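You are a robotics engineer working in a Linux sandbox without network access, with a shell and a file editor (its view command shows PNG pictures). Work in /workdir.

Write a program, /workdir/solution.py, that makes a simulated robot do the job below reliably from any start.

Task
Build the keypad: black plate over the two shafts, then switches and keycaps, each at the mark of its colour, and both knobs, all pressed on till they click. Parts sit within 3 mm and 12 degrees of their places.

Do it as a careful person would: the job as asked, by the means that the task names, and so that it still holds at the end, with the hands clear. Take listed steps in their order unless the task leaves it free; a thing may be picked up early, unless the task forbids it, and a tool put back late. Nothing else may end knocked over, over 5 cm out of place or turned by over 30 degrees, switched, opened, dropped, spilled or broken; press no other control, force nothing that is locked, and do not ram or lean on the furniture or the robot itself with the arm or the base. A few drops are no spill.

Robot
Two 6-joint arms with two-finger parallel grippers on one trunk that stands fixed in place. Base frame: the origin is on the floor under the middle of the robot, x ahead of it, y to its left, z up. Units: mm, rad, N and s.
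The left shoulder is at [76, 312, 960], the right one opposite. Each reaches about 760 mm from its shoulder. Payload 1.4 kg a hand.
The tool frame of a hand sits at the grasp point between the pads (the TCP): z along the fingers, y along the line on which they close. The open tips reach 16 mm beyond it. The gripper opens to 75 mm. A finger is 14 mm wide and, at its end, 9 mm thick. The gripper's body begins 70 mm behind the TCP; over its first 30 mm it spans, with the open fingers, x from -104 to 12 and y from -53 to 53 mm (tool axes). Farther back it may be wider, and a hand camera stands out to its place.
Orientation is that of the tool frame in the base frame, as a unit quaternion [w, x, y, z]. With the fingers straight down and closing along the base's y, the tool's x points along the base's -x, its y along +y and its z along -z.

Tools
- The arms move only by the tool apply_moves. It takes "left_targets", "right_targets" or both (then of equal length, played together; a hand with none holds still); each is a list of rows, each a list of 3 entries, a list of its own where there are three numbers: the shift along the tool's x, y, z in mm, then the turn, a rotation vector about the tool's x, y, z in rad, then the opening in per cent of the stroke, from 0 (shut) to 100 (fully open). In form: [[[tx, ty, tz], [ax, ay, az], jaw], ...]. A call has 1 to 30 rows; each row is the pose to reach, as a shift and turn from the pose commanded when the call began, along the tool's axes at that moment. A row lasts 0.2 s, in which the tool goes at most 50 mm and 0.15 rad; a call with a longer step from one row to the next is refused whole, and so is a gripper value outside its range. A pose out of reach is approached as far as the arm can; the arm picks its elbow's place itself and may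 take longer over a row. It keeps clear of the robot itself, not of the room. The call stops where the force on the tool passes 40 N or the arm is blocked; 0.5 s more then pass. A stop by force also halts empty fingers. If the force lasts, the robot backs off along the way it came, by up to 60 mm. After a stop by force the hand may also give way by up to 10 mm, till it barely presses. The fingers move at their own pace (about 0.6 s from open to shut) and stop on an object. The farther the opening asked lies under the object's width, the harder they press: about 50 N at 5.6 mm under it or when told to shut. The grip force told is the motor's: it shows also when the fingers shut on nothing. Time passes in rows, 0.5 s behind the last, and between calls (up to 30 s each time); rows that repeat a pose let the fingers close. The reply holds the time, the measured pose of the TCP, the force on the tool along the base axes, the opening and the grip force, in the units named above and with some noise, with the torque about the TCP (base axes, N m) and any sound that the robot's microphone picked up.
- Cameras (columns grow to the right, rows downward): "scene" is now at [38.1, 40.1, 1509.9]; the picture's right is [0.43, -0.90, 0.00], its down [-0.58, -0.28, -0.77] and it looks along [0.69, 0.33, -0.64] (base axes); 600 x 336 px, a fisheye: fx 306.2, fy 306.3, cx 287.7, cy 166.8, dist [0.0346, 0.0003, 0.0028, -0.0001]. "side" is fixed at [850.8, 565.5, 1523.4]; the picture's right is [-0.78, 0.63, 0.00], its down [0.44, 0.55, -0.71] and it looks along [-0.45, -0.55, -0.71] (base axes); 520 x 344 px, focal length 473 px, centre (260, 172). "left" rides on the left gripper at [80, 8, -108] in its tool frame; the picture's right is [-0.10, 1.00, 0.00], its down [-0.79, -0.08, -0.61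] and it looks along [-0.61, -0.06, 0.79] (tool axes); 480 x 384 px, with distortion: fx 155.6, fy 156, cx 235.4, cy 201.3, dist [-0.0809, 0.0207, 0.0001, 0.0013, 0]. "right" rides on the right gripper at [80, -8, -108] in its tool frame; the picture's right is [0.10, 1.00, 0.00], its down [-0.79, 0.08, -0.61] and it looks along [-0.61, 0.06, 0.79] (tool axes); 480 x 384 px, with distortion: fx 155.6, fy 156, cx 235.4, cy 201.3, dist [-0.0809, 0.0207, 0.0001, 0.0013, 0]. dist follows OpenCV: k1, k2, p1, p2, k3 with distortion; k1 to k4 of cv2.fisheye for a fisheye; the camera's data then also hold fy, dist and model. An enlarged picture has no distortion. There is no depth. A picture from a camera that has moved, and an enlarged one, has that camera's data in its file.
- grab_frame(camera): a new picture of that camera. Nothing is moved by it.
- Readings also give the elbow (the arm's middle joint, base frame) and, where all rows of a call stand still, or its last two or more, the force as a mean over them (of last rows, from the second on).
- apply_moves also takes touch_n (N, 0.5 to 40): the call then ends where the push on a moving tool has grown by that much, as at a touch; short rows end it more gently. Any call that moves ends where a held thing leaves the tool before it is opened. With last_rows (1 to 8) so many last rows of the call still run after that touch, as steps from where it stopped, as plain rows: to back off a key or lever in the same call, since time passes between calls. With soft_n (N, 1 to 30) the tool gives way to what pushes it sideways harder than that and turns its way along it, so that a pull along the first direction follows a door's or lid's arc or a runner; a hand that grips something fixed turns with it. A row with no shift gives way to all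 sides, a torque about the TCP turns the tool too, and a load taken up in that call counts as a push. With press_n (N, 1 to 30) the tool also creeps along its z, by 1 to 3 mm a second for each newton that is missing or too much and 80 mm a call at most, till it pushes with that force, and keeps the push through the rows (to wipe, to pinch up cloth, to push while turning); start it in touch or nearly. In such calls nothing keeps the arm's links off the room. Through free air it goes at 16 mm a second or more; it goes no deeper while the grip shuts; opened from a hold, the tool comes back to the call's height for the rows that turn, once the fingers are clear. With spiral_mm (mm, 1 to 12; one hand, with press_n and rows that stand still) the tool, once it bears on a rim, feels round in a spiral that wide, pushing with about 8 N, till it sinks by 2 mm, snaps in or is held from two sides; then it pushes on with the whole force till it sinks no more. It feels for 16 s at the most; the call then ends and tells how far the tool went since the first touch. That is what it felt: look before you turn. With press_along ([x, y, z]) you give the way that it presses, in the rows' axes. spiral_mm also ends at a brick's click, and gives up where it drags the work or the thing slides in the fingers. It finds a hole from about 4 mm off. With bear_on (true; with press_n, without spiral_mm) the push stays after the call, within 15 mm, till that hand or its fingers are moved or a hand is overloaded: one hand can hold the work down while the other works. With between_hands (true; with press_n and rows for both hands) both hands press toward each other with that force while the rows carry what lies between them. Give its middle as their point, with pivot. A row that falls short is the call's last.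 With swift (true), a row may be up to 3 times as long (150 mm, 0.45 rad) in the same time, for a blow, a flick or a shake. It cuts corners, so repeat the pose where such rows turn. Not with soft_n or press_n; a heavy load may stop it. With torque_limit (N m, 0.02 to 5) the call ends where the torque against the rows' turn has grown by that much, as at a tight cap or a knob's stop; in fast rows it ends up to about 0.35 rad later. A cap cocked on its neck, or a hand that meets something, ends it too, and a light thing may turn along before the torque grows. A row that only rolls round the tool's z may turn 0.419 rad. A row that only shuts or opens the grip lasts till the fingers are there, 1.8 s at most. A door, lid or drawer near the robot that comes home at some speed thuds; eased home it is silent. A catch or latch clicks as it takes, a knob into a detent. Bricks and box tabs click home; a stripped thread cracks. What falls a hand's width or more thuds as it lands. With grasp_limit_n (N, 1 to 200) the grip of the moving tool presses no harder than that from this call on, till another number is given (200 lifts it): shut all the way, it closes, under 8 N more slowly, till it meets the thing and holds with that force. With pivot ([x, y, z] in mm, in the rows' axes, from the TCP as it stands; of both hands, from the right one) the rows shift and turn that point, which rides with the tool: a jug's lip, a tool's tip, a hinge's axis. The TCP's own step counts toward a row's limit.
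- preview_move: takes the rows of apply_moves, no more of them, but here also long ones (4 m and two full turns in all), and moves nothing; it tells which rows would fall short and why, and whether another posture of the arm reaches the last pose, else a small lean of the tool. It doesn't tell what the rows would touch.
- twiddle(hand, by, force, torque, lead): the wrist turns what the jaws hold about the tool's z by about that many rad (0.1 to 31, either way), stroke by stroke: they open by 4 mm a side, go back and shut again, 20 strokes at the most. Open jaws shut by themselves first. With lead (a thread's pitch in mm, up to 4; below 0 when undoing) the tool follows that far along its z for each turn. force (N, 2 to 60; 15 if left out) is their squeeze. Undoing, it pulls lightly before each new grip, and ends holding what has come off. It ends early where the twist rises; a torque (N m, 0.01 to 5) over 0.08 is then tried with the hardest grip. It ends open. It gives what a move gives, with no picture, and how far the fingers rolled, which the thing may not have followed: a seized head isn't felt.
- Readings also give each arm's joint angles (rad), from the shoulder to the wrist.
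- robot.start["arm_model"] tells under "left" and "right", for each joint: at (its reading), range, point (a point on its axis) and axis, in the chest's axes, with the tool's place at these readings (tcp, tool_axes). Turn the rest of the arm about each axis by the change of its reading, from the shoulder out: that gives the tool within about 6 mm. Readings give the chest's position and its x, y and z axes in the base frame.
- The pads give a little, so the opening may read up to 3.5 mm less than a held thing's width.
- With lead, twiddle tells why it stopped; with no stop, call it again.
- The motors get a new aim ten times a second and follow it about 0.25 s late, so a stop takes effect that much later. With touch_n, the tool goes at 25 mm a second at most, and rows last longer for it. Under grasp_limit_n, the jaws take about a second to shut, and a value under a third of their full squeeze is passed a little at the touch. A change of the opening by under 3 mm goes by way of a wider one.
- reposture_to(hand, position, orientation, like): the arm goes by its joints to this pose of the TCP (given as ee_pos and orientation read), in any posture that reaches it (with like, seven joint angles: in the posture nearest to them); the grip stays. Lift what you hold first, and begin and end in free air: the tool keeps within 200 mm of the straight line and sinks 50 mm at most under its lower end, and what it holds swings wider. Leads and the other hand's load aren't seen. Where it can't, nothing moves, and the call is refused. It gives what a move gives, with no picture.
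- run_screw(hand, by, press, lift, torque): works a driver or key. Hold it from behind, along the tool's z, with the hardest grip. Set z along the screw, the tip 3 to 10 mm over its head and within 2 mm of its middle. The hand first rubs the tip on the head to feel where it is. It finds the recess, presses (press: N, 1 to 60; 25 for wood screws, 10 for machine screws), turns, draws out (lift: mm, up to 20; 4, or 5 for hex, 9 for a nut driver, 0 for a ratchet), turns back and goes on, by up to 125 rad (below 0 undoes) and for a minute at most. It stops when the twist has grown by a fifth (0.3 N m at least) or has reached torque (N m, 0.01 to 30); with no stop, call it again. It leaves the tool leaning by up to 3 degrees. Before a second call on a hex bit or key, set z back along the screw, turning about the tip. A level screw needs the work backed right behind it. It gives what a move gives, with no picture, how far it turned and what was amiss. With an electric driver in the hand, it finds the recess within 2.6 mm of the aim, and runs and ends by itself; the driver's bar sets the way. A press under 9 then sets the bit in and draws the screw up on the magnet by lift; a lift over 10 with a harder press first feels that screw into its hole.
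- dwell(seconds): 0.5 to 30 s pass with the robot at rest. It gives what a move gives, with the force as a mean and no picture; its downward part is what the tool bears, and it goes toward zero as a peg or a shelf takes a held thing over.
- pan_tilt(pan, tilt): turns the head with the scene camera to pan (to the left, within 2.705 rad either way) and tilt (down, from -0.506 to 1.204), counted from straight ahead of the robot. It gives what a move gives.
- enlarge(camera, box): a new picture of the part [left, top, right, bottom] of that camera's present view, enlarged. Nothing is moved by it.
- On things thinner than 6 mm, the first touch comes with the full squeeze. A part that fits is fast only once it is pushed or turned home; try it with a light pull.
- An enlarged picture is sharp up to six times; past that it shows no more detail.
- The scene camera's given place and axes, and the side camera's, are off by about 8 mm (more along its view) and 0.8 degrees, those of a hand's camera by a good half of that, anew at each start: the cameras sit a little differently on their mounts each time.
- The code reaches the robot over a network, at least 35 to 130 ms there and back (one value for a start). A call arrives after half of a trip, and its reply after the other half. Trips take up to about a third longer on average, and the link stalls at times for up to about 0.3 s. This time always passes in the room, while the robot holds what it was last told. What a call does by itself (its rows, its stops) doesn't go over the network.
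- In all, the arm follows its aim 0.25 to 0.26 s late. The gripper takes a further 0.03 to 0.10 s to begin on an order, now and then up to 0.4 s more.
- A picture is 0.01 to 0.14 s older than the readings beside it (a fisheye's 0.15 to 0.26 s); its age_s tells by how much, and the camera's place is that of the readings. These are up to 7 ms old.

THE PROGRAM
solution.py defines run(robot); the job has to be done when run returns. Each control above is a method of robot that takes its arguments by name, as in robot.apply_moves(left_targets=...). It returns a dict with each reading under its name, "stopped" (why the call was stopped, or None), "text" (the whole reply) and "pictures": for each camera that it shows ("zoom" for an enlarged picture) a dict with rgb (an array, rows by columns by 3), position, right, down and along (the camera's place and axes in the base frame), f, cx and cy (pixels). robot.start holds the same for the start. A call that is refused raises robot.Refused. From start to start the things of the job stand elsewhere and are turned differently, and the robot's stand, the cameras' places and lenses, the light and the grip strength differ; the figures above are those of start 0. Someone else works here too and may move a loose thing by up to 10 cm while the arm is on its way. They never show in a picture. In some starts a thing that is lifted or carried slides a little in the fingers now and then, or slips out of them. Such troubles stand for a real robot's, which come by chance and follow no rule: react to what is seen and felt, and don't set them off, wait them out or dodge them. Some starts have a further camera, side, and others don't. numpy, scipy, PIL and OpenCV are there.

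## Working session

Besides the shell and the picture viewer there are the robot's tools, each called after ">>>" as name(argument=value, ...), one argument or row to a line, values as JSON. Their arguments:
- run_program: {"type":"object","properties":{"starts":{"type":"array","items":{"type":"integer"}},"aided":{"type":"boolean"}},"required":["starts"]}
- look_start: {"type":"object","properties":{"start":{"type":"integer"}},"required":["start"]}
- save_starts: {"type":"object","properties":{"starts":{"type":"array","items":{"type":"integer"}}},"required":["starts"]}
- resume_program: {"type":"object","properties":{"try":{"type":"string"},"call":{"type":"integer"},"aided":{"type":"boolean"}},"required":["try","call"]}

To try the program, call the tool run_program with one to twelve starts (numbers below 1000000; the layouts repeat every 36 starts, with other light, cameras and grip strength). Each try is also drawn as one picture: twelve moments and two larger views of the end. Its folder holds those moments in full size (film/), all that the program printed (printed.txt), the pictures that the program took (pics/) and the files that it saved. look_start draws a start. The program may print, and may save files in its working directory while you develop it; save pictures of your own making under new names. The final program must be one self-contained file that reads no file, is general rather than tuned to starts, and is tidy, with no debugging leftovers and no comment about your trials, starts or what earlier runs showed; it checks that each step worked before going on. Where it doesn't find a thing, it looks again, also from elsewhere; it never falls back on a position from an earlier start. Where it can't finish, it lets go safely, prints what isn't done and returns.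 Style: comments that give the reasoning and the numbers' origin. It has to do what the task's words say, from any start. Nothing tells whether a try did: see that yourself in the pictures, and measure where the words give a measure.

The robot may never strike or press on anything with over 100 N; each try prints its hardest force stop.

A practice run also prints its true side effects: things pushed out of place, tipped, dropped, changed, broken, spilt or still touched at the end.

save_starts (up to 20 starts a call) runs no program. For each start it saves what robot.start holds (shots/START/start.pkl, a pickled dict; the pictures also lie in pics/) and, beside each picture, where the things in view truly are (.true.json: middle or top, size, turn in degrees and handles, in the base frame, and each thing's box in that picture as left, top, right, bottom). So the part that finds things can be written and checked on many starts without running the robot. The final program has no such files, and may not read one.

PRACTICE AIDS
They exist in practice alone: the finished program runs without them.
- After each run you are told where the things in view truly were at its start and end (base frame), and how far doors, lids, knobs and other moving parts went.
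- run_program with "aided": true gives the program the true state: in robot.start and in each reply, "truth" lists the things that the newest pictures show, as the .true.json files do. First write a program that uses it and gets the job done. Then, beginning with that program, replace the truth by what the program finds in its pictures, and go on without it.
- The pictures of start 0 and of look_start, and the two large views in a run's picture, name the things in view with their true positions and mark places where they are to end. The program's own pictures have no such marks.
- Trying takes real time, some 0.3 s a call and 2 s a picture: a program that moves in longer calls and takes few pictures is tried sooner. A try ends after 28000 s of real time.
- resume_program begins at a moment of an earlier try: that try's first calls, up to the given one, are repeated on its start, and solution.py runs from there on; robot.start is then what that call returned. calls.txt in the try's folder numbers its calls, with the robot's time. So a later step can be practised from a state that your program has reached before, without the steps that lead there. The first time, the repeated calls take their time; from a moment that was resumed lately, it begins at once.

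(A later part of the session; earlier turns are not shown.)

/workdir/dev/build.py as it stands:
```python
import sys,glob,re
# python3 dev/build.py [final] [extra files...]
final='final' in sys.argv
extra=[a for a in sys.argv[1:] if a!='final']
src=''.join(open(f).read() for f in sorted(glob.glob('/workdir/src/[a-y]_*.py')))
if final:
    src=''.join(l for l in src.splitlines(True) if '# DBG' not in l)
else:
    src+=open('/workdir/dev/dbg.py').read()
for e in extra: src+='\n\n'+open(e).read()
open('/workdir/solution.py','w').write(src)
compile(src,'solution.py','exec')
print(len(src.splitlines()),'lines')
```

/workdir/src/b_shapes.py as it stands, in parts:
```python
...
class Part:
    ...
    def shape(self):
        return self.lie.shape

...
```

```bash
cd /workdir && python3 dev/build.py final && wc solution.py && python3 -c "import ast;ast.parse(open('solution.py').read());print('ok')" && grep -n -i -E "DBG|truth|open\(|pickle|imwrite" solution.py | head; ls runs | tail -15
```

```text
1975 lines
  1975  12798 100910 solution.py
ok
034_start213
034_start214
034_start215
035_start504
035_start505
035_start512
035_start513
035_start514
035_start515
035_start516
035_start518
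035_start519
035_start520
035_start522
035_start527
```

>>> run_program(
  starts=[744,746,749,750,722,723,726,727,733,739,741,753],
  aided=false,
)

```text
start 744: the program ran to its end; ended at 1268 s after 707 calls; force stops 0; side effects: none; picture: runs/036_start744/film.png
truly, at the start (base frame, mm): keypad case middle [576.0, 38.0, 778.0], turned -86.0 degrees; black switch plate middle [438.0, 18.0, 774.0], turned -99.0 degrees; red key switch middle [501.0, 101.0, 771.0], turned 150.0 degrees; yellow key switch middle [492.0, 221.0, 771.0], turned -87.0 degrees; green key switch middle [430.0, 156.0, 771.0], turned 91.0 degrees; blue key switch middle [486.0, 143.0, 771.0], turned -167.0 degrees; red keycap middle [407.0, -116.0, 765.0], turned 110.0 degrees; yellow keycap middle [485.0, -104.0, 765.0], turned -68.0 degrees; green keycap middle [525.0, -155.0, 765.0], turned -37.0 degrees; blue keycap middle [480.0, -260.0, 765.0], turned -93.0 degrees; silver knob middle [613.0, -105.0, 768.0], turned -169.0 degrees; silver knob middle [662.0, -114.0, 768.0], turned 44.0 degrees; plate rest middle [438.0, 18.0, 766.0], turned -99.0 degrees; folded glasses middle [678.0, 20.0, 781.0], turned -86.0 degrees
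truly, at the end (base frame, mm): keypad case middle [577.0, 38.0, 778.0], turned -86.0 degrees; black switch plate middle [584.0, 38.0, 782.0], turned -86.0 degrees; red key switch middle [581.0, 80.0, 788.0], turned -86.0 degrees; yellow key switch middle [583.0, 52.0, 788.0], turned -86.0 degrees; green key switch middle [585.0, 24.0, 788.0], turned 94.0 degrees; blue key switch middle [587.0, -4.0, 788.0], turned -86.0 degrees; red keycap middle [581.0, 80.0, 800.0], turned -175.0 degrees; yellow keycap middle [583.0, 52.0, 800.0], turned 4.0 degrees; green keycap middle [585.0, 24.0, 800.0], turned 4.0 degrees; blue keycap middle [587.0, -4.0, 800.0], turned -177.0 degrees; silver knob middle [579.0, 114.0, 793.0], turned 120.0 degrees; silver knob middle [589.0, -38.0, 793.0], turned 91.0 degrees
The keypad is built.

start 746: the program ran to its end; ended at 835 s after 548 calls; force stops 0; side effects: none; picture: runs/036_start746/film.png
truly, at the start (base frame, mm): keypad case middle [515.0, -64.0, 778.0], turned -138.0 degrees; black switch plate middle [420.0, 7.0, 774.0], turned -132.0 degrees; red key switch middle [661.0, 39.0, 771.0], turned -166.0 degrees; yellow key switch middle [635.0, 97.0, 771.0], turned -149.0 degrees; green key switch middle [538.0, 75.0, 771.0], turned -17.0 degrees; blue key switch middle [587.0, 61.0, 771.0], turned -135.0 degrees; red keycap middle [356.0, -166.0, 765.0], turned 29.0 degrees; yellow keycap middle [378.0, -111.0, 765.0], turned 81.0 degrees; green keycap middle [253.0, -171.0, 765.0], turned -130.0 degrees; blue keycap middle [441.0, -224.0, 765.0], turned -149.0 degrees; silver knob middle [489.0, -188.0, 768.0], turned -71.0 degrees; silver knob middle [379.0, -214.0, 768.0], turned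 126.0 degrees; plate rest middle [420.0, 7.0, 766.0], turned -132.0 degrees; folded glasses middle [600.0, -147.0, 781.0], turned -131.0 degrees; power bank middle [590.0, -279.0, 772.0], turned -135.0 degrees; charging cord middle [535.0, -416.0, 762.0]
truly, at the end (base frame, mm): keypad case middle [516.0, -64.0, 778.0], turned -138.0 degrees; black switch plate middle [520.0, -69.0, 782.0], turned -138.0 degrees; red key switch middle [551.0, -41.0, 788.0], turned 132.0 degrees; yellow key switch middle [531.0, -60.0, 788.0], turned -138.0 degrees; green key switch middle [510.0, -79.0, 788.0], turned -48.0 degrees; blue key switch middle [489.0, -97.0, 788.0], turned -138.0 degrees; red keycap middle [551.0, -41.0, 800.0], turned -48.0 degrees; yellow keycap middle [531.0, -60.0, 800.0], turned 131.0 degrees; green keycap middle [510.0, -79.0, 800.0], turned -138.0 degrees; blue keycap middle [489.0, -97.0, 800.0], turned -48.0 degrees; silver knob middle [464.0, -120.0, 793.0], turned 29.0 degrees; silver knob middle [577.0, -18.0, 793.0], turned -133.0 degrees; green stylus middle [60.0, -626.0, 830.0], turned -135.0 degrees; round holder middle [60.0, -626.0, 780.0], turned -135.0 degrees; trackpad middle [268.0, -842.0, 768.0], slid to -0.0 (shut 0.0, open 1.0); left ctrl key middle [395.0, -787.0, 771.0], slid to -0.0 (shut 0.0, open 1.0)
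truly, parts that move: trackpad slides from 0 (shut) to 1 (open) mm: -0 at the start, -0 to -0 on the way, -0 at the end; left ctrl key slides from 0 (shut) to 1 (open) mm: -0 at the start, -0 to -0 on the way, -0 at the end
The keypad is built.

start 749: the program ran to its end; ended at 665 s after 498 calls; force stops 0; side effects: none; picture: runs/036_start749/film.png
truly, at the start (base frame, mm): keypad case middle [434.0, -152.0, 778.0], turned -140.0 degrees; black switch plate middle [419.0, -35.0, 774.0], turned -129.0 degrees; red key switch middle [572.0, -120.0, 771.0], turned -115.0 degrees; yellow key switch middle [540.0, 41.0, 771.0], turned -119.0 degrees; green key switch middle [503.0, 88.0, 771.0], turned 100.0 degrees; blue key switch middle [395.0, 24.0, 771.0], turned -164.0 degrees; red keycap middle [274.0, -305.0, 765.0], turned -176.0 degrees; yellow keycap middle [425.0, -263.0, 765.0], turned -132.0 degrees; green keycap middle [203.0, -229.0, 765.0], turned -136.0 degrees; blue keycap middle [240.0, -335.0, 765.0], turned -116.0 degrees; silver knob middle [294.0, -140.0, 768.0], turned -29.0 degrees; silver knob middle [186.0, -368.0, 768.0], turned -122.0 degrees; power bank middle [520.0, -350.0, 772.0], turned -135.0 degrees; charging cord middle [464.0, -487.0, 762.0]; folded glasses middle [529.0, -218.0, 781.0], turned -131.0 degrees; charging plug middle [478.0, -582.0, 764.0], turned 135.0 degrees
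truly, at the end (base frame, mm): keypad case middle [434.0, -152.0, 778.0], turned -140.0 degrees; black switch plate middle [438.0, -157.0, 782.0], turned -140.0 degrees; red key switch middle [470.0, -130.0, 788.0], turned -50.0 degrees; yellow key switch middle [449.0, -148.0, 788.0], turned -139.0 degrees; green key switch middle [428.0, -167.0, 788.0], turned 41.0 degrees; blue key switch middle [406.0, -185.0, 788.0], turned -140.0 degrees; red keycap middle [470.0, -130.0, 800.0], turned 131.0 degrees; yellow keycap middle [449.0, -148.0, 800.0], turned -50.0 degrees; green keycap middle [428.0, -167.0, 800.0], turned -140.0 degrees; blue keycap middle [406.0, -185.0, 800.0], turned -139.0 degrees; silver knob middle [496.0, -108.0, 793.0], turned 50.0 degrees; silver knob middle [380.0, -207.0, 793.0], turned 126.0 degrees; green stylus middle [-11.0, -696.0, 830.0], turned -135.0 degrees; round holder middle [-11.0, -697.0, 780.0], turned -135.0 degrees; left ctrl key middle [324.0, -858.0, 771.0], slid to -0.0 (shut 0.0, open 1.0); stylus middle [390.0, -794.0, 765.0], turned -23.0 degrees
truly, parts that move: left ctrl key slides from 0 (shut) to 1 (open) mm: -0 at the start, -0 to -0 on the way, -0 at the end; trackpad slides from 0 (shut) to 1 (open) mm: -0 at the start, -0 to -0 on the way, -0 at the end
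The keypad is built.

start 750: the program ran to its end; ended at 712 s after 472 calls; force stops 0; side effects: none; picture: runs/036_start750/film.png
truly, at the start (base frame, mm): keypad case middle [420.0, -71.0, 778.0], turned -134.0 degrees; black switch plate middle [375.0, 1.0, 774.0], turned -136.0 degrees; red key switch middle [595.0, 11.0, 771.0], turned 150.0 degrees; yellow key switch middle [649.0, 1.0, 771.0], turned -15.0 degrees; green key switch middle [485.0, 74.0, 771.0], turned -91.0 degrees; blue key switch middle [583.0, 85.0, 771.0], turned 133.0 degrees; red keycap middle [303.0, -211.0, 765.0], turned 40.0 degrees; yellow keycap middle [441.0, -204.0, 765.0], turned -74.0 degrees; green keycap middle [197.0, -127.0, 765.0], turned 88.0 degrees; blue keycap middle [311.0, -155.0, 765.0], turned 12.0 degrees; silver knob middle [372.0, -208.0, 768.0], turned -177.0 degrees; silver knob middle [375.0, -275.0, 768.0], turned 89.0 degrees; power bank middle [520.0, -279.0, 772.0], turned -135.0 degrees; folded glasses middle [529.0, -147.0, 781.0], turned -131.0 degrees; charging cord middle [465.0, -416.0, 762.0]; plate rest middle [375.0, 1.0, 766.0], turned -136.0 degrees
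truly, at the end (base frame, mm): keypad case middle [419.0, -71.0, 778.0], turned -134.0 degrees; black switch plate middle [424.0, -76.0, 782.0], turned -134.0 degrees; red key switch middle [454.0, -46.0, 788.0], turned 137.0 degrees; yellow key switch middle [434.0, -66.0, 788.0], turned -44.0 degrees; green key switch middle [415.0, -86.0, 788.0], turned -134.0 degrees; blue key switch middle [395.0, -106.0, 788.0], turned 136.0 degrees; red keycap middle [454.0, -46.0, 800.0], turned 136.0 degrees; yellow keycap middle [434.0, -66.0, 800.0], turned -43.0 degrees; green keycap middle [415.0, -86.0, 800.0], turned 136.0 degrees; blue keycap middle [395.0, -106.0, 800.0], turned 47.0 degrees; silver knob middle [477.0, -21.0, 793.0], turned -165.0 degrees; silver knob middle [371.0, -130.0, 793.0], turned 10.0 degrees; green stylus middle [-10.0, -626.0, 830.0], turned -135.0 degrees; round holder middle [-10.0, -626.0, 780.0], turned -135.0 degrees; trackpad middle [198.0, -842.0, 768.0], slid to -0.0 (shut 0.0, open 1.0); left ctrl key middle [325.0, -787.0, 771.0], slid to -0.0 (shut 0.0, open 1.0)
truly, parts that move: trackpad slides from 0 (shut) to 1 (open) mm: -0 at the start, -0 to -0 on the way, -0 at the end; left shift key slides from 0 (shut) to 1 (open) mm: -0 at the start, -0 to -0 on the way, -0 at the end; left ctrl key slides from 0 (shut) to 1 (open) mm: -0 at the start, -0 to -0 on the way, -0 at the end
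The keypad is built.

start 722: the program ran to its end; ended at 661 s after 471 calls; force stops 0; side effects: none; picture: runs/036_start722/film.png
truly, at the start (base frame, mm): keypad case middle [310.0, 396.0, 778.0], turned 103.0 degrees; black switch plate middle [188.0, 405.0, 774.0], turned -89.0 degrees; red key switch middle [326.0, 528.0, 771.0], turned 127.0 degrees; yellow key switch middle [259.0, 577.0, 771.0], turned -67.0 degrees; green key switch middle [188.0, 548.0, 771.0], turned 59.0 degrees; blue key switch middle [203.0, 610.0, 771.0], turned 63.0 degrees; red keycap middle [222.0, 279.0, 765.0], turned -79.0 degrees; yellow keycap middle [392.0, 305.0, 765.0], turned 125.0 degrees; green keycap middle [295.0, 150.0, 765.0], turned 62.0 degrees; blue keycap middle [246.0, 151.0, 765.0], turned -99.0 degrees; silver knob middle [358.0, 229.0, 768.0], turned -93.0 degrees; silver knob middle [449.0, 182.0, 768.0], turned 60.0 degrees; plate rest middle [188.0, 405.0, 766.0], turned -89.0 degrees; folded glasses middle [428.0, 420.0, 781.0], turned -86.0 degrees; power bank middle [515.0, 320.0, 772.0], turned -90.0 degrees; green stylus middle [385.0, -300.0, 830.0], turned -90.0 degrees
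truly, at the end (base frame, mm): keypad case middle [310.0, 396.0, 778.0], turned 103.0 degrees; black switch plate middle [303.0, 395.0, 782.0], turned -77.0 degrees; red key switch middle [312.0, 354.0, 788.0], turned 12.0 degrees; yellow key switch middle [306.0, 381.0, 788.0], turned 103.0 degrees; green key switch middle [300.0, 409.0, 788.0], turned 102.0 degrees; blue key switch middle [294.0, 436.0, 788.0], turned 103.0 degrees; red keycap middle [312.0, 354.0, 800.0], turned -77.0 degrees; yellow keycap middle [306.0, 381.0, 800.0], turned 13.0 degrees; green keycap middle [300.0, 409.0, 800.0], turned -77.0 degrees; blue keycap middle [294.0, 436.0, 800.0], turned 102.0 degrees; silver knob middle [320.0, 321.0, 793.0], turned -152.0 degrees; silver knob middle [287.0, 469.0, 793.0], turned 169.0 degrees; plate rest middle [188.0, 405.0, 766.0], turned -89.0 degrees; folded glasses middle [428.0, 420.0, 781.0], turned -86.0 degrees; green stylus middle [385.0, -300.0, 830.0], turned -90.0 degrees; glasses case middle [480.0, 600.0, 780.0], turned -80.0 degrees
The keypad is built.

start 723: the program ran to its end; ended at 651 s after 451 calls; force stops 0; side effects: none; picture: runs/036_start723/film.png
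truly, at the start (base frame, mm): keypad case middle [427.0, 67.0, 778.0], turned -87.0 degrees; black switch plate middle [291.0, 51.0, 774.0], turned -85.0 degrees; red key switch middle [344.0, 142.0, 771.0], turned 88.0 degrees; yellow key switch middle [445.0, 199.0, 771.0], turned 40.0 degrees; green key switch middle [319.0, 275.0, 771.0], turned 121.0 degrees; blue key switch middle [285.0, 204.0, 771.0], turned 35.0 degrees; red keycap middle [322.0, -87.0, 765.0], turned -130.0 degrees; yellow keycap middle [352.0, 43.0, 765.0], turned -90.0 degrees; green keycap middle [374.0, -137.0, 765.0], turned 15.0 degrees; blue keycap middle [555.0, -138.0, 765.0], turned -58.0 degrees; silver knob middle [492.0, -80.0, 768.0], turned 106.0 degrees; silver knob middle [409.0, -199.0, 768.0], turned 9.0 degrees; plate rest middle [291.0, 51.0, 766.0], turned -85.0 degrees; folded glasses middle [528.0, 70.0, 781.0], turned -86.0 degrees; glasses case middle [580.0, 250.0, 780.0], turned -80.0 degrees; power bank middle [615.0, -30.0, 772.0], turned -90.0 degrees
truly, at the end (base frame, mm): keypad case middle [427.0, 67.0, 778.0], turned -87.0 degrees; black switch plate middle [434.0, 67.0, 782.0], turned -87.0 degrees; red key switch middle [431.0, 109.0, 788.0], turned -177.0 degrees; yellow key switch middle [433.0, 81.0, 788.0], turned 4.0 degrees; green key switch middle [434.0, 53.0, 788.0], turned 4.0 degrees; blue key switch middle [436.0, 25.0, 788.0], turned -87.0 degrees; red keycap middle [431.0, 109.0, 800.0], turned -87.0 degrees; yellow keycap middle [433.0, 81.0, 800.0], turned -88.0 degrees; green keycap middle [434.0, 53.0, 800.0], turned 3.0 degrees; blue keycap middle [436.0, 25.0, 800.0], turned 93.0 degrees; silver knob middle [438.0, -9.0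, 793.0], turned 118.0 degrees; silver knob middle [429.0, 143.0, 793.0], turned 149.0 degrees; green stylus middle [485.0, -650.0, 830.0], turned -90.0 degrees
The keypad is built.

start 726: the program ran to its end; ended at 854 s after 512 calls; force stops 0; side effects: none; picture: runs/036_start726/film.png
truly, at the start (base frame, mm): keypad case middle [510.0, 69.0, 778.0], turned -82.0 degrees; black switch plate middle [393.0, 59.0, 774.0], turned -107.0 degrees; red key switch middle [566.0, 200.0, 771.0], turned 35.0 degrees; yellow key switch middle [455.0, 225.0, 771.0], turned -37.0 degrees; green key switch middle [403.0, 194.0, 771.0], turned -41.0 degrees; blue key switch middle [366.0, 232.0, 771.0], turned -24.0 degrees; red keycap middle [373.0, -124.0, 765.0], turned -90.0 degrees; yellow keycap middle [363.0, -79.0, 765.0], turned -63.0 degrees; green keycap middle [532.0, -101.0, 765.0], turned -97.0 degrees; blue keycap middle [367.0, -228.0, 765.0], turned 169.0 degrees; silver knob middle [622.0, -122.0, 768.0], turned 2.0 degrees; silver knob middle [639.0, -181.0, 768.0], turned -5.0 degrees; plate rest middle [393.0, 59.0, 766.0], turned -107.0 degrees; folded glasses middle [628.0, 70.0, 781.0], turned -86.0 degrees
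truly, at the end (base frame, mm): keypad case middle [510.0, 69.0, 778.0], turned -82.0 degrees; black switch plate middle [517.0, 70.0, 782.0], turned -82.0 degrees; red key switch middle [511.0, 112.0, 788.0], turned 8.0 degrees; yellow key switch middle [515.0, 84.0, 788.0], turned -171.0 degrees; green key switch middle [519.0, 56.0, 788.0], turned -171.0 degrees; blue key switch middle [523.0, 28.0, 788.0], turned -171.0 degrees; red keycap middle [511.0, 112.0, 800.0], turned -82.0 degrees; yellow keycap middle [515.0, 84.0, 800.0], turned -171.0 degrees; green keycap middle [519.0, 56.0, 800.0], turned -171.0 degrees; blue keycap middle [523.0, 28.0, 800.0], turned 98.0 degrees; silver knob middle [506.0, 145.0, 793.0], turned 66.0 degrees; silver knob middle [527.0, -5.0, 793.0], turned 69.0 degrees
The keypad is built.

start 727: the program ran to its end; ended at 862 s after 550 calls; force stops 0; side effects: none; picture: runs/036_start727/film.png
truly, at the start (base frame, mm): keypad case middle [490.0, 48.0, 778.0], turned -86.0 degrees; black switch plate middle [410.0, 50.0, 774.0], turned -90.0 degrees; red key switch middle [418.0, 195.0, 771.0], turned 90.0 degrees; yellow key switch middle [450.0, 243.0, 771.0], turned 48.0 degrees; green key switch middle [356.0, 154.0, 771.0], turned -35.0 degrees; blue key switch middle [408.0, 267.0, 771.0], turned -9.0 degrees; red keycap middle [385.0, -98.0, 765.0], turned 155.0 degrees; yellow keycap middle [362.0, -48.0, 765.0], turned -44.0 degrees; green keycap middle [436.0, -204.0, 765.0], turned -96.0 degrees; blue keycap middle [559.0, -206.0, 765.0], turned -159.0 degrees; silver knob middle [555.0, -104.0, 768.0], turned 15.0 degrees; silver knob middle [669.0, -138.0, 768.0], turned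 -114.0 degrees; plate rest middle [410.0, 50.0, 766.0], turned -90.0 degrees; folded glasses middle [628.0, 70.0, 781.0], turned -86.0 degrees
truly, at the end (base frame, mm): keypad case middle [490.0, 49.0, 778.0], turned -86.0 degrees; black switch plate middle [497.0, 49.0, 782.0], turned -87.0 degrees; red key switch middle [494.0, 91.0, 788.0], turned 94.0 degrees; yellow key switch middle [496.0, 63.0, 788.0], turned -86.0 degrees; green key switch middle [498.0, 35.0, 788.0], turned -176.0 degrees; blue key switch middle [500.0, 7.0, 788.0], turned -176.0 degrees; red keycap middle [494.0, 91.0, 800.0], turned -177.0 degrees; yellow keycap middle [496.0, 63.0, 800.0], turned 4.0 degrees; green keycap middle [498.0, 35.0, 800.0], turned 4.0 degrees; blue keycap middle [500.0, 7.0, 800.0], turned -87.0 degrees; silver knob middle [492.0, 125.0, 793.0], turned 65.0 degrees; silver knob middle [502.0, -27.0, 793.0], turned -65.0 degrees
The keypad is built.

start 733: the program ran to its end; ended at 703 s after 527 calls; force stops 0; side effects: none; picture: runs/036_start733/film.png
truly, at the start (base frame, mm): keypad case middle [335.0, 414.0, 778.0], turned -82.0 degrees; black switch plate middle [219.0, 406.0, 774.0], turned -87.0 degrees; red key switch middle [222.0, 575.0, 771.0], turned -94.0 degrees; yellow key switch middle [198.0, 628.0, 771.0], turned -19.0 degrees; green key switch middle [156.0, 441.0, 771.0], turned -54.0 degrees; blue key switch middle [209.0, 537.0, 771.0], turned -151.0 degrees; red keycap middle [287.0, 159.0, 765.0], turned 31.0 degrees; yellow keycap middle [284.0, 233.0, 765.0], turned 160.0 degrees; green keycap middle [196.0, 243.0, 765.0], turned -11.0 degrees; blue keycap middle [342.0, 201.0, 765.0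], turned 165.0 degrees; silver knob middle [384.0, 260.0, 768.0], turned 25.0 degrees; silver knob middle [245.0, 113.0, 768.0], turned 18.0 degrees; plate rest middle [219.0, 406.0, 766.0], turned -87.0 degrees; folded glasses middle [428.0, 420.0, 781.0], turned -86.0 degrees; power bank middle [515.0, 320.0, 772.0], turned -90.0 degrees; glasses case middle [480.0, 600.0, 780.0], turned -80.0 degrees
truly, at the end (base frame, mm): keypad case middle [335.0, 414.0, 778.0], turned -82.0 degrees; black switch plate middle [342.0, 415.0, 782.0], turned 98.0 degrees; red key switch middle [336.0, 456.0, 788.0], turned -172.0 degrees; yellow key switch middle [340.0, 429.0, 788.0], turned -83.0 degrees; green key switch middle [344.0, 401.0, 788.0], turned 98.0 degrees; blue key switch middle [347.0, 373.0, 788.0], turned 8.0 degrees; red keycap middle [336.0, 456.0, 800.0], turned 97.0 degrees; yellow keycap middle [340.0, 429.0, 800.0], turned -173.0 degrees; green keycap middle [344.0, 401.0, 800.0], turned 96.0 degrees; blue keycap middle [347.0, 373.0, 800.0], turned 8.0 degrees; silver knob middle [352.0, 339.0, 793.0], turned -5.0 degrees; silver knob middle [332.0, 490.0, 793.0], turned -150.0 degrees; plate rest middle [218.0, 406.0, 766.0], turned -88.0 degrees; folded glasses middle [428.0, 420.0, 781.0], turned -86.0 degrees; green stylus middle [385.0, -300.0, 830.0], turned -90.0 degrees; glasses case middle [480.0, 600.0, 780.0], turned -80.0 degrees
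Setback: the knob sits badly in the fingers.
The keypad is built.

start 739: the program ran to its end; ended at 783 s after 489 calls; force stops 0; side effects: none; picture: runs/036_start739/film.png
truly, at the start (base frame, mm): keypad case middle [534.0, -37.0, 778.0], turned -129.0 degrees; black switch plate middle [449.0, 36.0, 774.0], turned -129.0 degrees; red key switch middle [610.0, 101.0, 771.0], turned 21.0 degrees; yellow key switch middle [720.0, 73.0, 771.0], turned 74.0 degrees; green key switch middle [539.0, 160.0, 771.0], turned 119.0 degrees; blue key switch middle [572.0, 124.0, 771.0], turned -179.0 degrees; red keycap middle [371.0, -158.0, 765.0], turned -163.0 degrees; yellow keycap middle [414.0, -143.0, 765.0], turned 97.0 degrees; green keycap middle [389.0, -105.0, 765.0], turned -123.0 degrees; blue keycap middle [434.0, -218.0, 765.0], turned 123.0 degrees; silver knob middle [515.0, -200.0, 768.0], turned -58.0 degrees; silver knob middle [347.0, -209.0, 768.0], turned 146.0 degrees; plate rest middle [449.0, 36.0, 766.0], turned -129.0 degrees; power bank middle [626.0, -244.0, 772.0], turned -135.0 degrees; charging cord middle [571.0, -381.0, 762.0]; folded glasses middle [635.0, -112.0, 781.0], turned -131.0 degrees
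truly, at the end (base frame, mm): keypad case middle [534.0, -37.0, 778.0], turned -129.0 degrees; black switch plate middle [539.0, -41.0, 782.0], turned -129.0 degrees; red key switch middle [566.0, -8.0, 788.0], turned -39.0 degrees; yellow key switch middle [548.0, -30.0, 788.0], turned 52.0 degrees; green key switch middle [531.0, -52.0, 788.0], turned 51.0 degrees; blue key switch middle [513.0, -74.0, 788.0], turned 142.0 degrees; red keycap middle [566.0, -8.0, 800.0], turned -128.0 degrees; yellow keycap middle [548.0, -30.0, 800.0], turned 142.0 degrees; green keycap middle [531.0, -52.0, 800.0], turned -38.0 degrees; blue keycap middle [513.0, -74.0, 800.0], turned -128.0 degrees; silver knob middle [492.0, -101.0, 793.0], turned 53.0 degrees; silver knob middle [587.0, 18.0, 793.0], turned -150.0 degrees; green stylus middle [95.0, -590.0, 830.0], turned -135.0 degrees; round holder middle [95.0, -590.0, 780.0], turned -135.0 degrees; trackpad middle [303.0, -807.0, 768.0], slid to -0.0 (shut 0.0, open 1.0); space bar middle [366.0, -828.0, 771.0], slid to -0.0 (shut 0.0, open 1.0)
truly, parts that move: left ctrl key slides from 0 (shut) to 1 (open) mm: -0 at the start, -0 to -0 on the way, -0 at the end; trackpad slides from 0 (shut) to 1 (open) mm: -0 at the start, -0 to -0 on the way, -0 at the end; left alt key slides from 0 (shut) to 1 (open) mm: -0 at the start, -0 to -0 on the way, -0 at the end; space bar slides from 0 (shut) to 1 (open) mm: -0 at the start, -0 to -0 on the way, -0 at the end
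The keypad is built.

start 741: the program ran to its end; ended at 872 s after 559 calls; force stops 0; side effects: none; picture: runs/036_start741/film.png
truly, at the start (base frame, mm): keypad case middle [473.0, 10.0, 778.0], turned -137.0 degrees; black switch plate middle [373.0, 119.0, 774.0], turned -128.0 degrees; red key switch middle [473.0, 124.0, 771.0], turned 25.0 degrees; yellow key switch middle [486.0, 183.0, 771.0], turned 146.0 degrees; green key switch middle [538.0, 188.0, 771.0], turned -92.0 degrees; blue key switch middle [451.0, 228.0, 771.0], turned -125.0 degrees; red keycap middle [232.0, -13.0, 765.0], turned 13.0 degrees; yellow keycap middle [317.0, -71.0, 765.0], turned 130.0 degrees; green keycap middle [276.0, -148.0, 765.0], turned -24.0 degrees; blue keycap middle [260.0, -229.0, 765.0], turned 168.0 degrees; silver knob middle [393.0, -149.0, 768.0], turned 86.0 degrees; silver knob middle [341.0, -225.0, 768.0], turned -146.0 degrees; folded glasses middle [529.0, -76.0, 781.0], turned -131.0 degrees; power bank middle [520.0, -209.0, 772.0], turned -135.0 degrees; plate rest middle [373.0, 119.0, 766.0], turned -128.0 degrees; charging cord middle [464.0, -345.0, 762.0]
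truly, at the end (base frame, mm): keypad case middle [473.0, 10.0, 778.0], turned -137.0 degrees; black switch plate middle [478.0, 4.0, 782.0], turned -137.0 degrees; red key switch middle [509.0, 33.0, 788.0], turned -47.0 degrees; yellow key switch middle [488.0, 14.0, 788.0], turned 133.0 degrees; green key switch middle [468.0, -5.0, 788.0], turned -47.0 degrees; blue key switch middle [447.0, -24.0, 788.0], turned 43.0 degrees; red keycap middle [509.0, 33.0, 800.0], turned -46.0 degrees; yellow keycap middle [488.0, 14.0, 800.0], turned 133.0 degrees; green keycap middle [468.0, -5.0, 800.0], turned -46.0 degrees; blue keycap middle [447.0, -24.0, 800.0], turned -48.0 degrees; silver knob middle [422.0, -47.0, 793.0], turned 95.0 degrees; silver knob middle [533.0, 56.0, 793.0], turned -103.0 degrees; green stylus middle [-11.0, -555.0, 830.0], turned -135.0 degrees; round holder middle [-11.0, -555.0, 780.0], turned -135.0 degrees; trackpad middle [197.0, -771.0, 768.0], slid to -0.0 (shut 0.0, open 1.0); fn key middle [309.0, -734.0, 771.0], slid to -0.0 (shut 0.0, open 1.0)
truly, parts that move: trackpad slides from 0 (shut) to 1 (open) mm: -0 at the start, -0 to -0 on the way, -0 at the end; left ctrl key slides from 0 (shut) to 1 (open) mm: -0 at the start, -0 to -0 on the way, -0 at the end; fn key slides from 0 (shut) to 1 (open) mm: -0 at the start, -0 to -0 on the way, -0 at the end; left alt key slides from 0 (shut) to 1 (open) mm: -0 at the start, -0 to -0 on the way, -0 at the end
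Setback: the right arm stopped: stopped in row 1 (right hand): the held thing left the tool; the commanded pose is now the measured one.
Setback: the blue keycap was lost from sight.
The keypad is built.

start 753: the program ran to its end; ended at 810 s after 498 calls; force stops 0; side effects: none; picture: runs/036_start753/film.png
truly, at the start (base frame, mm): keypad case middle [446.0, -8.0, 778.0], turned -92.0 degrees; black switch plate middle [339.0, -37.0, 774.0], turned -92.0 degrees; red key switch middle [514.0, 151.0, 771.0], turned -110.0 degrees; yellow key switch middle [492.0, 199.0, 771.0], turned -85.0 degrees; green key switch middle [415.0, 125.0, 771.0], turned 51.0 degrees; blue key switch middle [315.0, 87.0, 771.0], turned -39.0 degrees; red keycap middle [322.0, -224.0, 765.0], turned -10.0 degrees; yellow keycap middle [412.0, -180.0, 765.0], turned -57.0 degrees; green keycap middle [314.0, -169.0, 765.0], turned -4.0 degrees; blue keycap middle [356.0, -300.0, 765.0], turned 151.0 degrees; silver knob middle [538.0, -153.0, 768.0], turned 161.0 degrees; silver knob middle [444.0, -230.0, 768.0], turned -62.0 degrees; plate rest middle [339.0, -37.0, 766.0], turned -92.0 degrees; folded glasses middle [578.0, 20.0, 781.0], turned -86.0 degrees; power bank middle [665.0, -80.0, 772.0], turned -90.0 degrees
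truly, at the end (base frame, mm): keypad case middle [446.0, -8.0, 778.0], turned -92.0 degrees; black switch plate middle [453.0, -8.0, 782.0], turned -92.0 degrees; red key switch middle [455.0, 34.0, 788.0], turned -2.0 degrees; yellow key switch middle [454.0, 6.0, 788.0], turned 178.0 degrees; green key switch middle [453.0, -22.0, 788.0], turned -92.0 degrees; blue key switch middle [452.0, -50.0, 788.0], turned -2.0 degrees; red keycap middle [455.0, 34.0, 800.0], turned 87.0 degrees; yellow keycap middle [454.0, 6.0, 800.0], turned 88.0 degrees; green keycap middle [453.0, -22.0, 800.0], turned 88.0 degrees; blue keycap middle [452.0, -50.0, 800.0], turned -92.0 degrees; silver knob middle [450.0, -84.0, 793.0], turned -150.0 degrees; silver knob middle [456.0, 68.0, 793.0], turned -10.0 degrees
The keypad is built.
```

View /workdir/runs/036_start741/film.png

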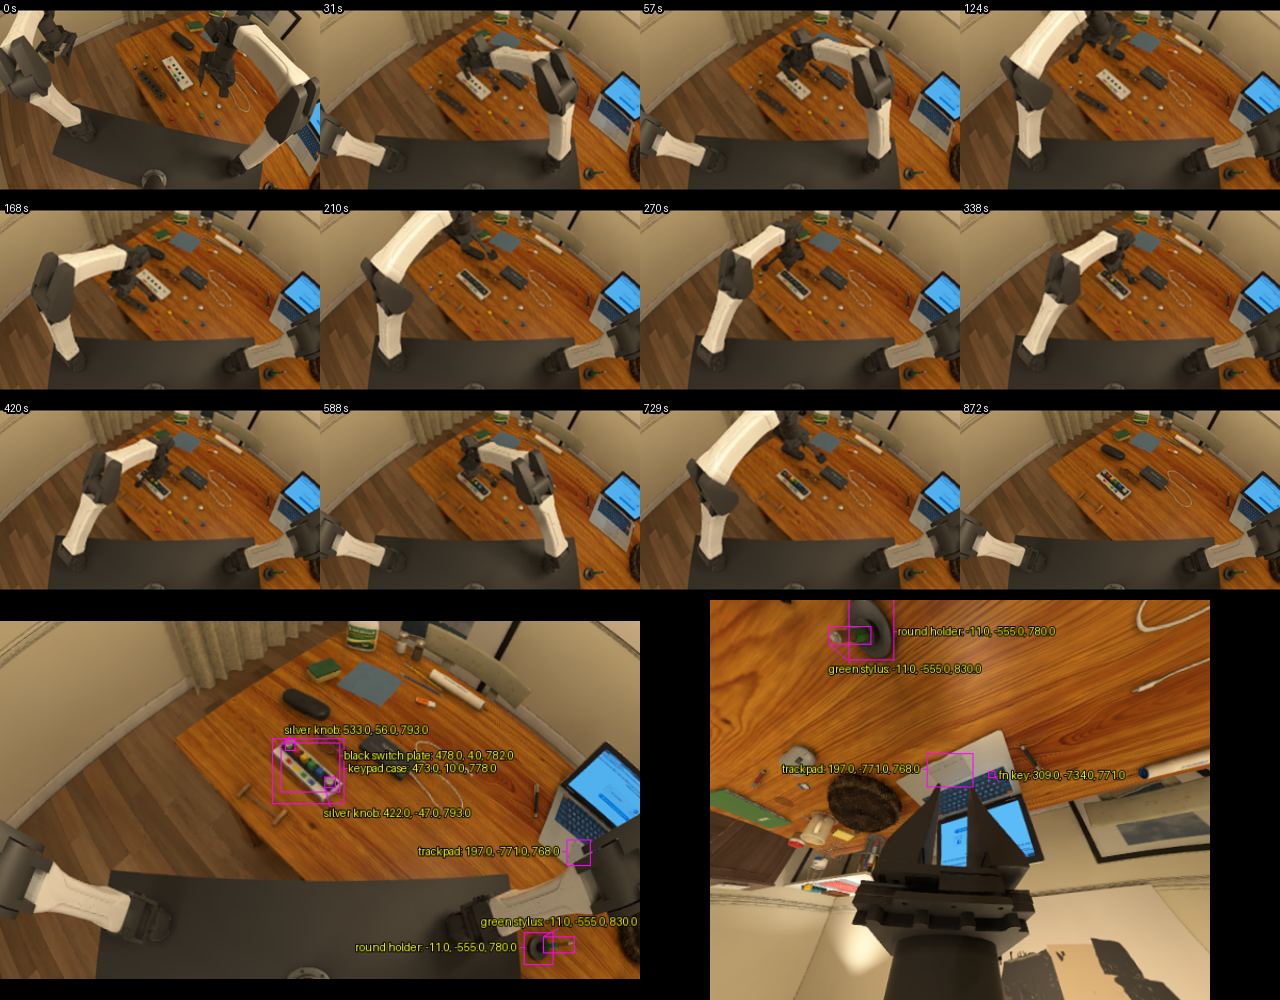

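View /workdir/runs/036_start733/film.png

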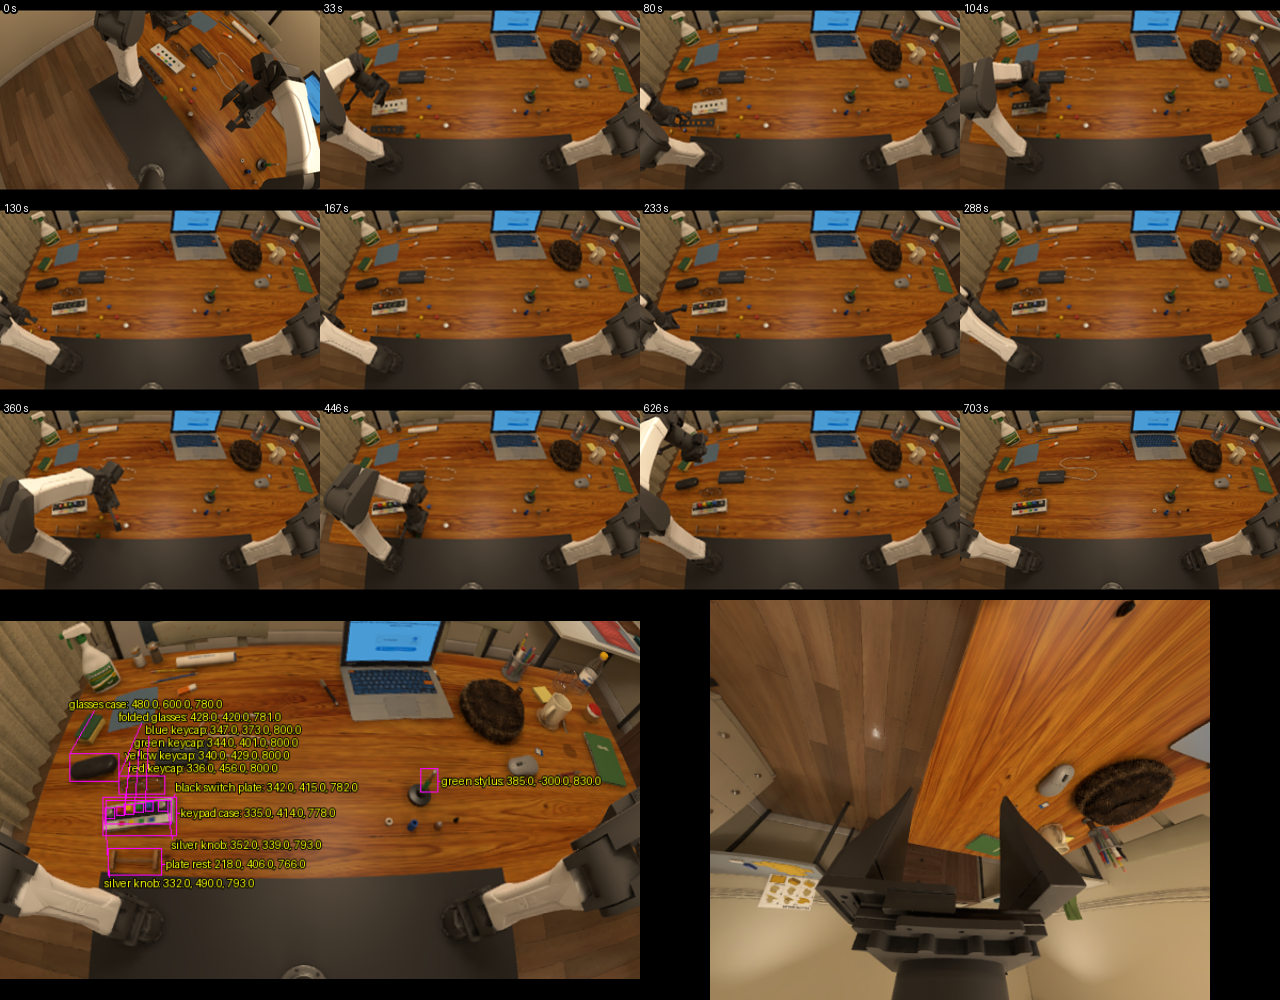

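```bash
cd /workdir; ls runs/036_start741 runs/036_start741/film; for s in 744 746 749 750 722 723 726 727 733 739 741 753; do echo $s $(grep -c . runs/036_start$s/calls.txt) $(grep -o -i -E "snap|pop|thud|crack" runs/036_start$s/calls.txt | sort | uniq -c | tr '\n' ' '); done; head -5 runs/036_start741/calls.txt; cat runs/036_start741/printed.txt
```

```text
runs/036_start741:
calls.txt
film
film.png
pics
printed.txt
solution.py

runs/036_start741/film:
00_0s.png
01_31s.png
02_57s.png
03_124s.png
04_168s.png
05_210s.png
06_270s.png
07_338s.png
08_420s.png
09_588s.png
10_729s.png
11_872s.png
744 707
746 548
749 498
750 472
722 471
723 451
726 512
727 550
733 527
739 489
741 559
753 498
1 1.4 s apply_moves
2 5.3 s apply_moves
3 7.5 s apply_moves
4 13.1 s apply_moves
5 14.4 s pan_tilt
Setback: the right arm stopped: stopped in row 1 (right hand): the held thing left the tool; the commanded pose is now the measured one.
Setback: the blue keycap was lost from sight.
The keypad is built.
```

```bash
cd /workdir; sed -n 1,60p solution.py; ls runs/036_start733/pics | tail -8; ls runs/036_start722/pics | tail -4
```

```text
"""Builds the keypad: plate, four switches, four keycaps and two knobs, in that order.

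The head camera finds the things to about a centimetre. All finer work goes by the
camera on the hand: wire models of the parts are fitted to the edges in its pictures,
so a held part and its seat are measured in one frame, whatever the motors read.

Poses are 4 x 4 matrices; lengths are in mm, angles in rad, forces in N.
"""
import functools
import itertools

import cv2
import numpy as np
from scipy.ndimage import map_coordinates
from scipy.optimize import least_squares
from scipy.spatial import ConvexHull
from scipy.spatial.transform import Rotation

DEG = np.pi / 180
UP = np.array([0.0, 0.0, 1.0])


class Setback(Exception):
    """A step did not work out; the caller looks again and tries anew."""


# ------------------------------------------------------------------ poses

def shift(x=0.0, y=0.0, z=0.0):
    pose = np.eye(4)
    pose[:3, 3] = x, y, z
    return pose


def turn(axis, angle):
    i, j = {"x": (1, 2), "y": (2, 0), "z": (0, 1)}[axis]
    pose = np.eye(4)
    pose[i, i] = pose[j, j] = np.cos(angle)
    pose[j, i], pose[i, j] = np.sin(angle), -np.sin(angle)
    return pose


def from_vector(vector):
    """The pose of a rotation vector and a shift, given as six numbers."""
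    pose = shift(*vector[3:])
    pose[:3, :3] = Rotation.from_rotvec(vector[:3]).as_matrix()
    return pose


def to_vector(pose):
    return np.r_[Rotation.from_matrix(pose[:3, :3]).as_rotvec(), pose[:3, 3]]


def inverse(pose):
    result = np.eye(4)
    result[:3, :3] = pose[:3, :3].T
    result[:3, 3] = -pose[:3, :3].T @ pose[:3, 3]
    return result


565_zoom.json
565_zoom.png
567_zoom.json
567_zoom.png
571_zoom.json
571_zoom.png
572_zoom.json
572_zoom.png
512_zoom.json
512_zoom.png
513_zoom.json
513_zoom.png
```

```bash
cd /workdir; cat src/b_shapes.py | head -120
```

```text
# ------------------------------------------------------------------ the things

COLOURS = ("red", "yellow", "green", "blue")

# Sizes as measured in enlarged pictures. The case's frame lies in its top face, in the
# middle of the row of sockets; a part's frame lies in the middle of its underside.
CASE_HEIGHT = 20.0
CASE_LOW, CASE_HIGH = (-98.0, -40.0, -CASE_HEIGHT), (98.0, 26.0, 0.0)
SOCKET_X = (-42.0, -14.0, 14.0, 42.0)
SHAFT_X = (-76.0, 76.0)
MARK_Y = -29.0
COLLAR = 4.5


class Shape:
    """Convex blocks, and points along their edges at which pictures are searched."""

    def __init__(self, glossy=False):
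        self.glossy = glossy
        self.blocks, self.paints, self.corners = [], [], np.zeros((0, 3))
        self.samples = []
        self._edges = None

    def block(self, corners, paint):
        planes = np.unique(ConvexHull(corners).equations.round(6), axis=0)
        self.blocks.append(planes)
        self.paints.append(paint)
        self.corners = np.vstack([self.corners, corners])
        return self

    def edge(self, start, end, normals, paint, step):
        """An edge of the last block. It counts where just one of its two faces shows."""
        start, end = np.array(start, float), np.array(end, float)
        count = max(1, round(np.linalg.norm(end - start) / step))
        for part in (np.arange(count) + 0.7) / (count + 0.4):
            self.samples.append((start + part * (end - start), unit(end - start), *normals,
                                 paint, len(self.blocks) - 1))

    def stack(self, levels, paint, step=1.5, x=0.0, sides=4, rims=None, ridge=False):
        """A block through level outlines (z, half length[, half width]), square or round.
        With ridge, the top's rim also counts where the wall under it shows."""
        angles = (np.arange(sides) + 0.5) * 2 * np.pi / sides
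        outline = np.c_[np.cos(angles), np.sin(angles)] * (np.sqrt(2) if sides == 4 else 1)
        rings = np.array([np.c_[outline * half + (x, 0), np.full(sides, z)] for z, *half in levels])
        self.block(rings.reshape(-1, 3), paint)
        if step is None:
            return self
        onward = np.roll(rings, -1, axis=1)
        walls = unit(np.cross((onward - rings)[:-1], rings[1:] - rings[:-1]))
        faces = [np.tile(-UP, (sides, 1)), *walls, np.tile(UP, (sides, 1))]
        for k, i in itertools.product(range(len(rings)), range(sides)):
            if rims is None or k in rims:
                self.edge(rings[k, i], onward[k, i], (faces[k][i], faces[k + 1][i]), paint, step)
            if k < len(walls):
                self.edge(rings[k, i], rings[k + 1, i], (walls[k, i - 1], walls[k, i]), paint, step)
            elif ridge:
                self.edge(rings[k, i], onward[k, i], (faces[k][i] - 0.3 * UP, -UP), "any", step)
        return self

    def patch(self, outline, paint, step, brink=False):
        """A painted area, anticlockwise, on top of the last block. At the block's brink an edge
        does not count where its wall shows as a thin strip, whose foot could be taken for it."""
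        for start, end in zip(outline, np.roll(outline, -1, axis=0)):
            outward = unit(np.cross(end - start, UP))
            self.edge(start, end, (UP, outward if brink else 0.01 * outward - UP), paint, step)
            if brink:
                self.edge(start, end, (outward - 0.3 * UP, -UP), paint, step)
        return self

    def moved(self, pose):
        shape, axes = Shape(self.glossy), pose[:3, :3]
        shape.blocks = [planes @ inverse(pose) for planes in self.blocks]
        shape.paints, shape.corners = self.paints, carry(pose, self.corners)
        shape.samples = [(carry(pose, point), axes @ along, axes @ first, axes @ second, paint, block)
                         for point, along, first, second, paint, block in self.samples]
        return shape

    @property
    def edges(self):
        if self._edges is None:
            self._edges = [np.array(column) for column in zip(*self.samples)]
        return self._edges


def rectangle(x, y, length, width, z=0.0):
    signs = np.array([(-1, -1), (1, -1), (1, 1), (-1, 1)])
    return np.c_[signs * (length / 2, width / 2) + (x, y), np.full(4, z)]


def circle(radius, z, count=36):
    angles = np.arange(count) * 2 * np.pi / count
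    return np.c_[radius * np.cos(angles), radius * np.sin(angles), np.full(count, z)]


@functools.cache
def case_shape(order, marks_only=False):
    shape = Shape().block(box_corners(CASE_LOW, CASE_HIGH), "body")
    for x, colour in zip(SOCKET_X, order):
        shape.patch(rectangle(x, MARK_Y, 19.9, 13.3, 0.3), colour, 3)
    if not marks_only:
        shape.patch(rectangle(0, -7, 196, 66), "pale", 4, brink=True)
    for x in SHAFT_X:
        shape.stack([(0.1, 4.5), (COLLAR, 4.5), (16, 3)], "steel", None, x, 8)
    return shape


def plate_shape():
    # Its sides mirror what is near, so only the top's rims count.
    shape = Shape().stack([(0, 91.85, 17.85), (3.7, 91.85, 17.85)], "dark", 3, rims=(1,))
    for x in SOCKET_X:
        shape.patch(rectangle(x, 0, 14.8, 14.8, 3.7), "any", 2)
    return shape


def switch_shape(colour):
    shape = Shape(glossy=True).stack([(-0.2, 5.8), (1.5, 6.87), (7, 6.87)], "dark", rims=(0, 1))
    shape.stack([(7, 7.72), (13.8, 7.72), (15.4, 6.35)], colour)
    shape.stack([(15.4, 3.55), (17.3, 3.55)], "pale")
    return shape.stack([(17.3, 2.2), (20, 2.2), (21.25, 1.45)], "pale", rims=(1, 2))
```

```bash
cd /workdir; python3 - <<'E'
import glob,cv2,numpy as np
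ims=[]
for s in [744,746,749,750,722,723,726,727,733,739,741,753]:
    f=sorted(glob.glob(f'runs/036_start{s}/pics/*_zoom.png'),key=lambda p:int(p.split('/')[-1].split('_')[0]))[-2]
    im=cv2.imread(f); h,w=im.shape[:2]; k=min(400/w,330/h)
    im=cv2.resize(im,None,fx=k,fy=k,interpolation=cv2.INTER_AREA)
    c=np.zeros((330,400,3),np.uint8); c[:im.shape[0],:im.shape[1]]=im
    cv2.putText(c,str(s),(4,20),0,0.7,(255,255,255),2); ims.append(c)
cv2.imwrite('/tmp/ends.png',np.vstack([np.hstack(ims[i:i+4]) for i in (0,4,8)]))
E
```

```text
(no output)
```

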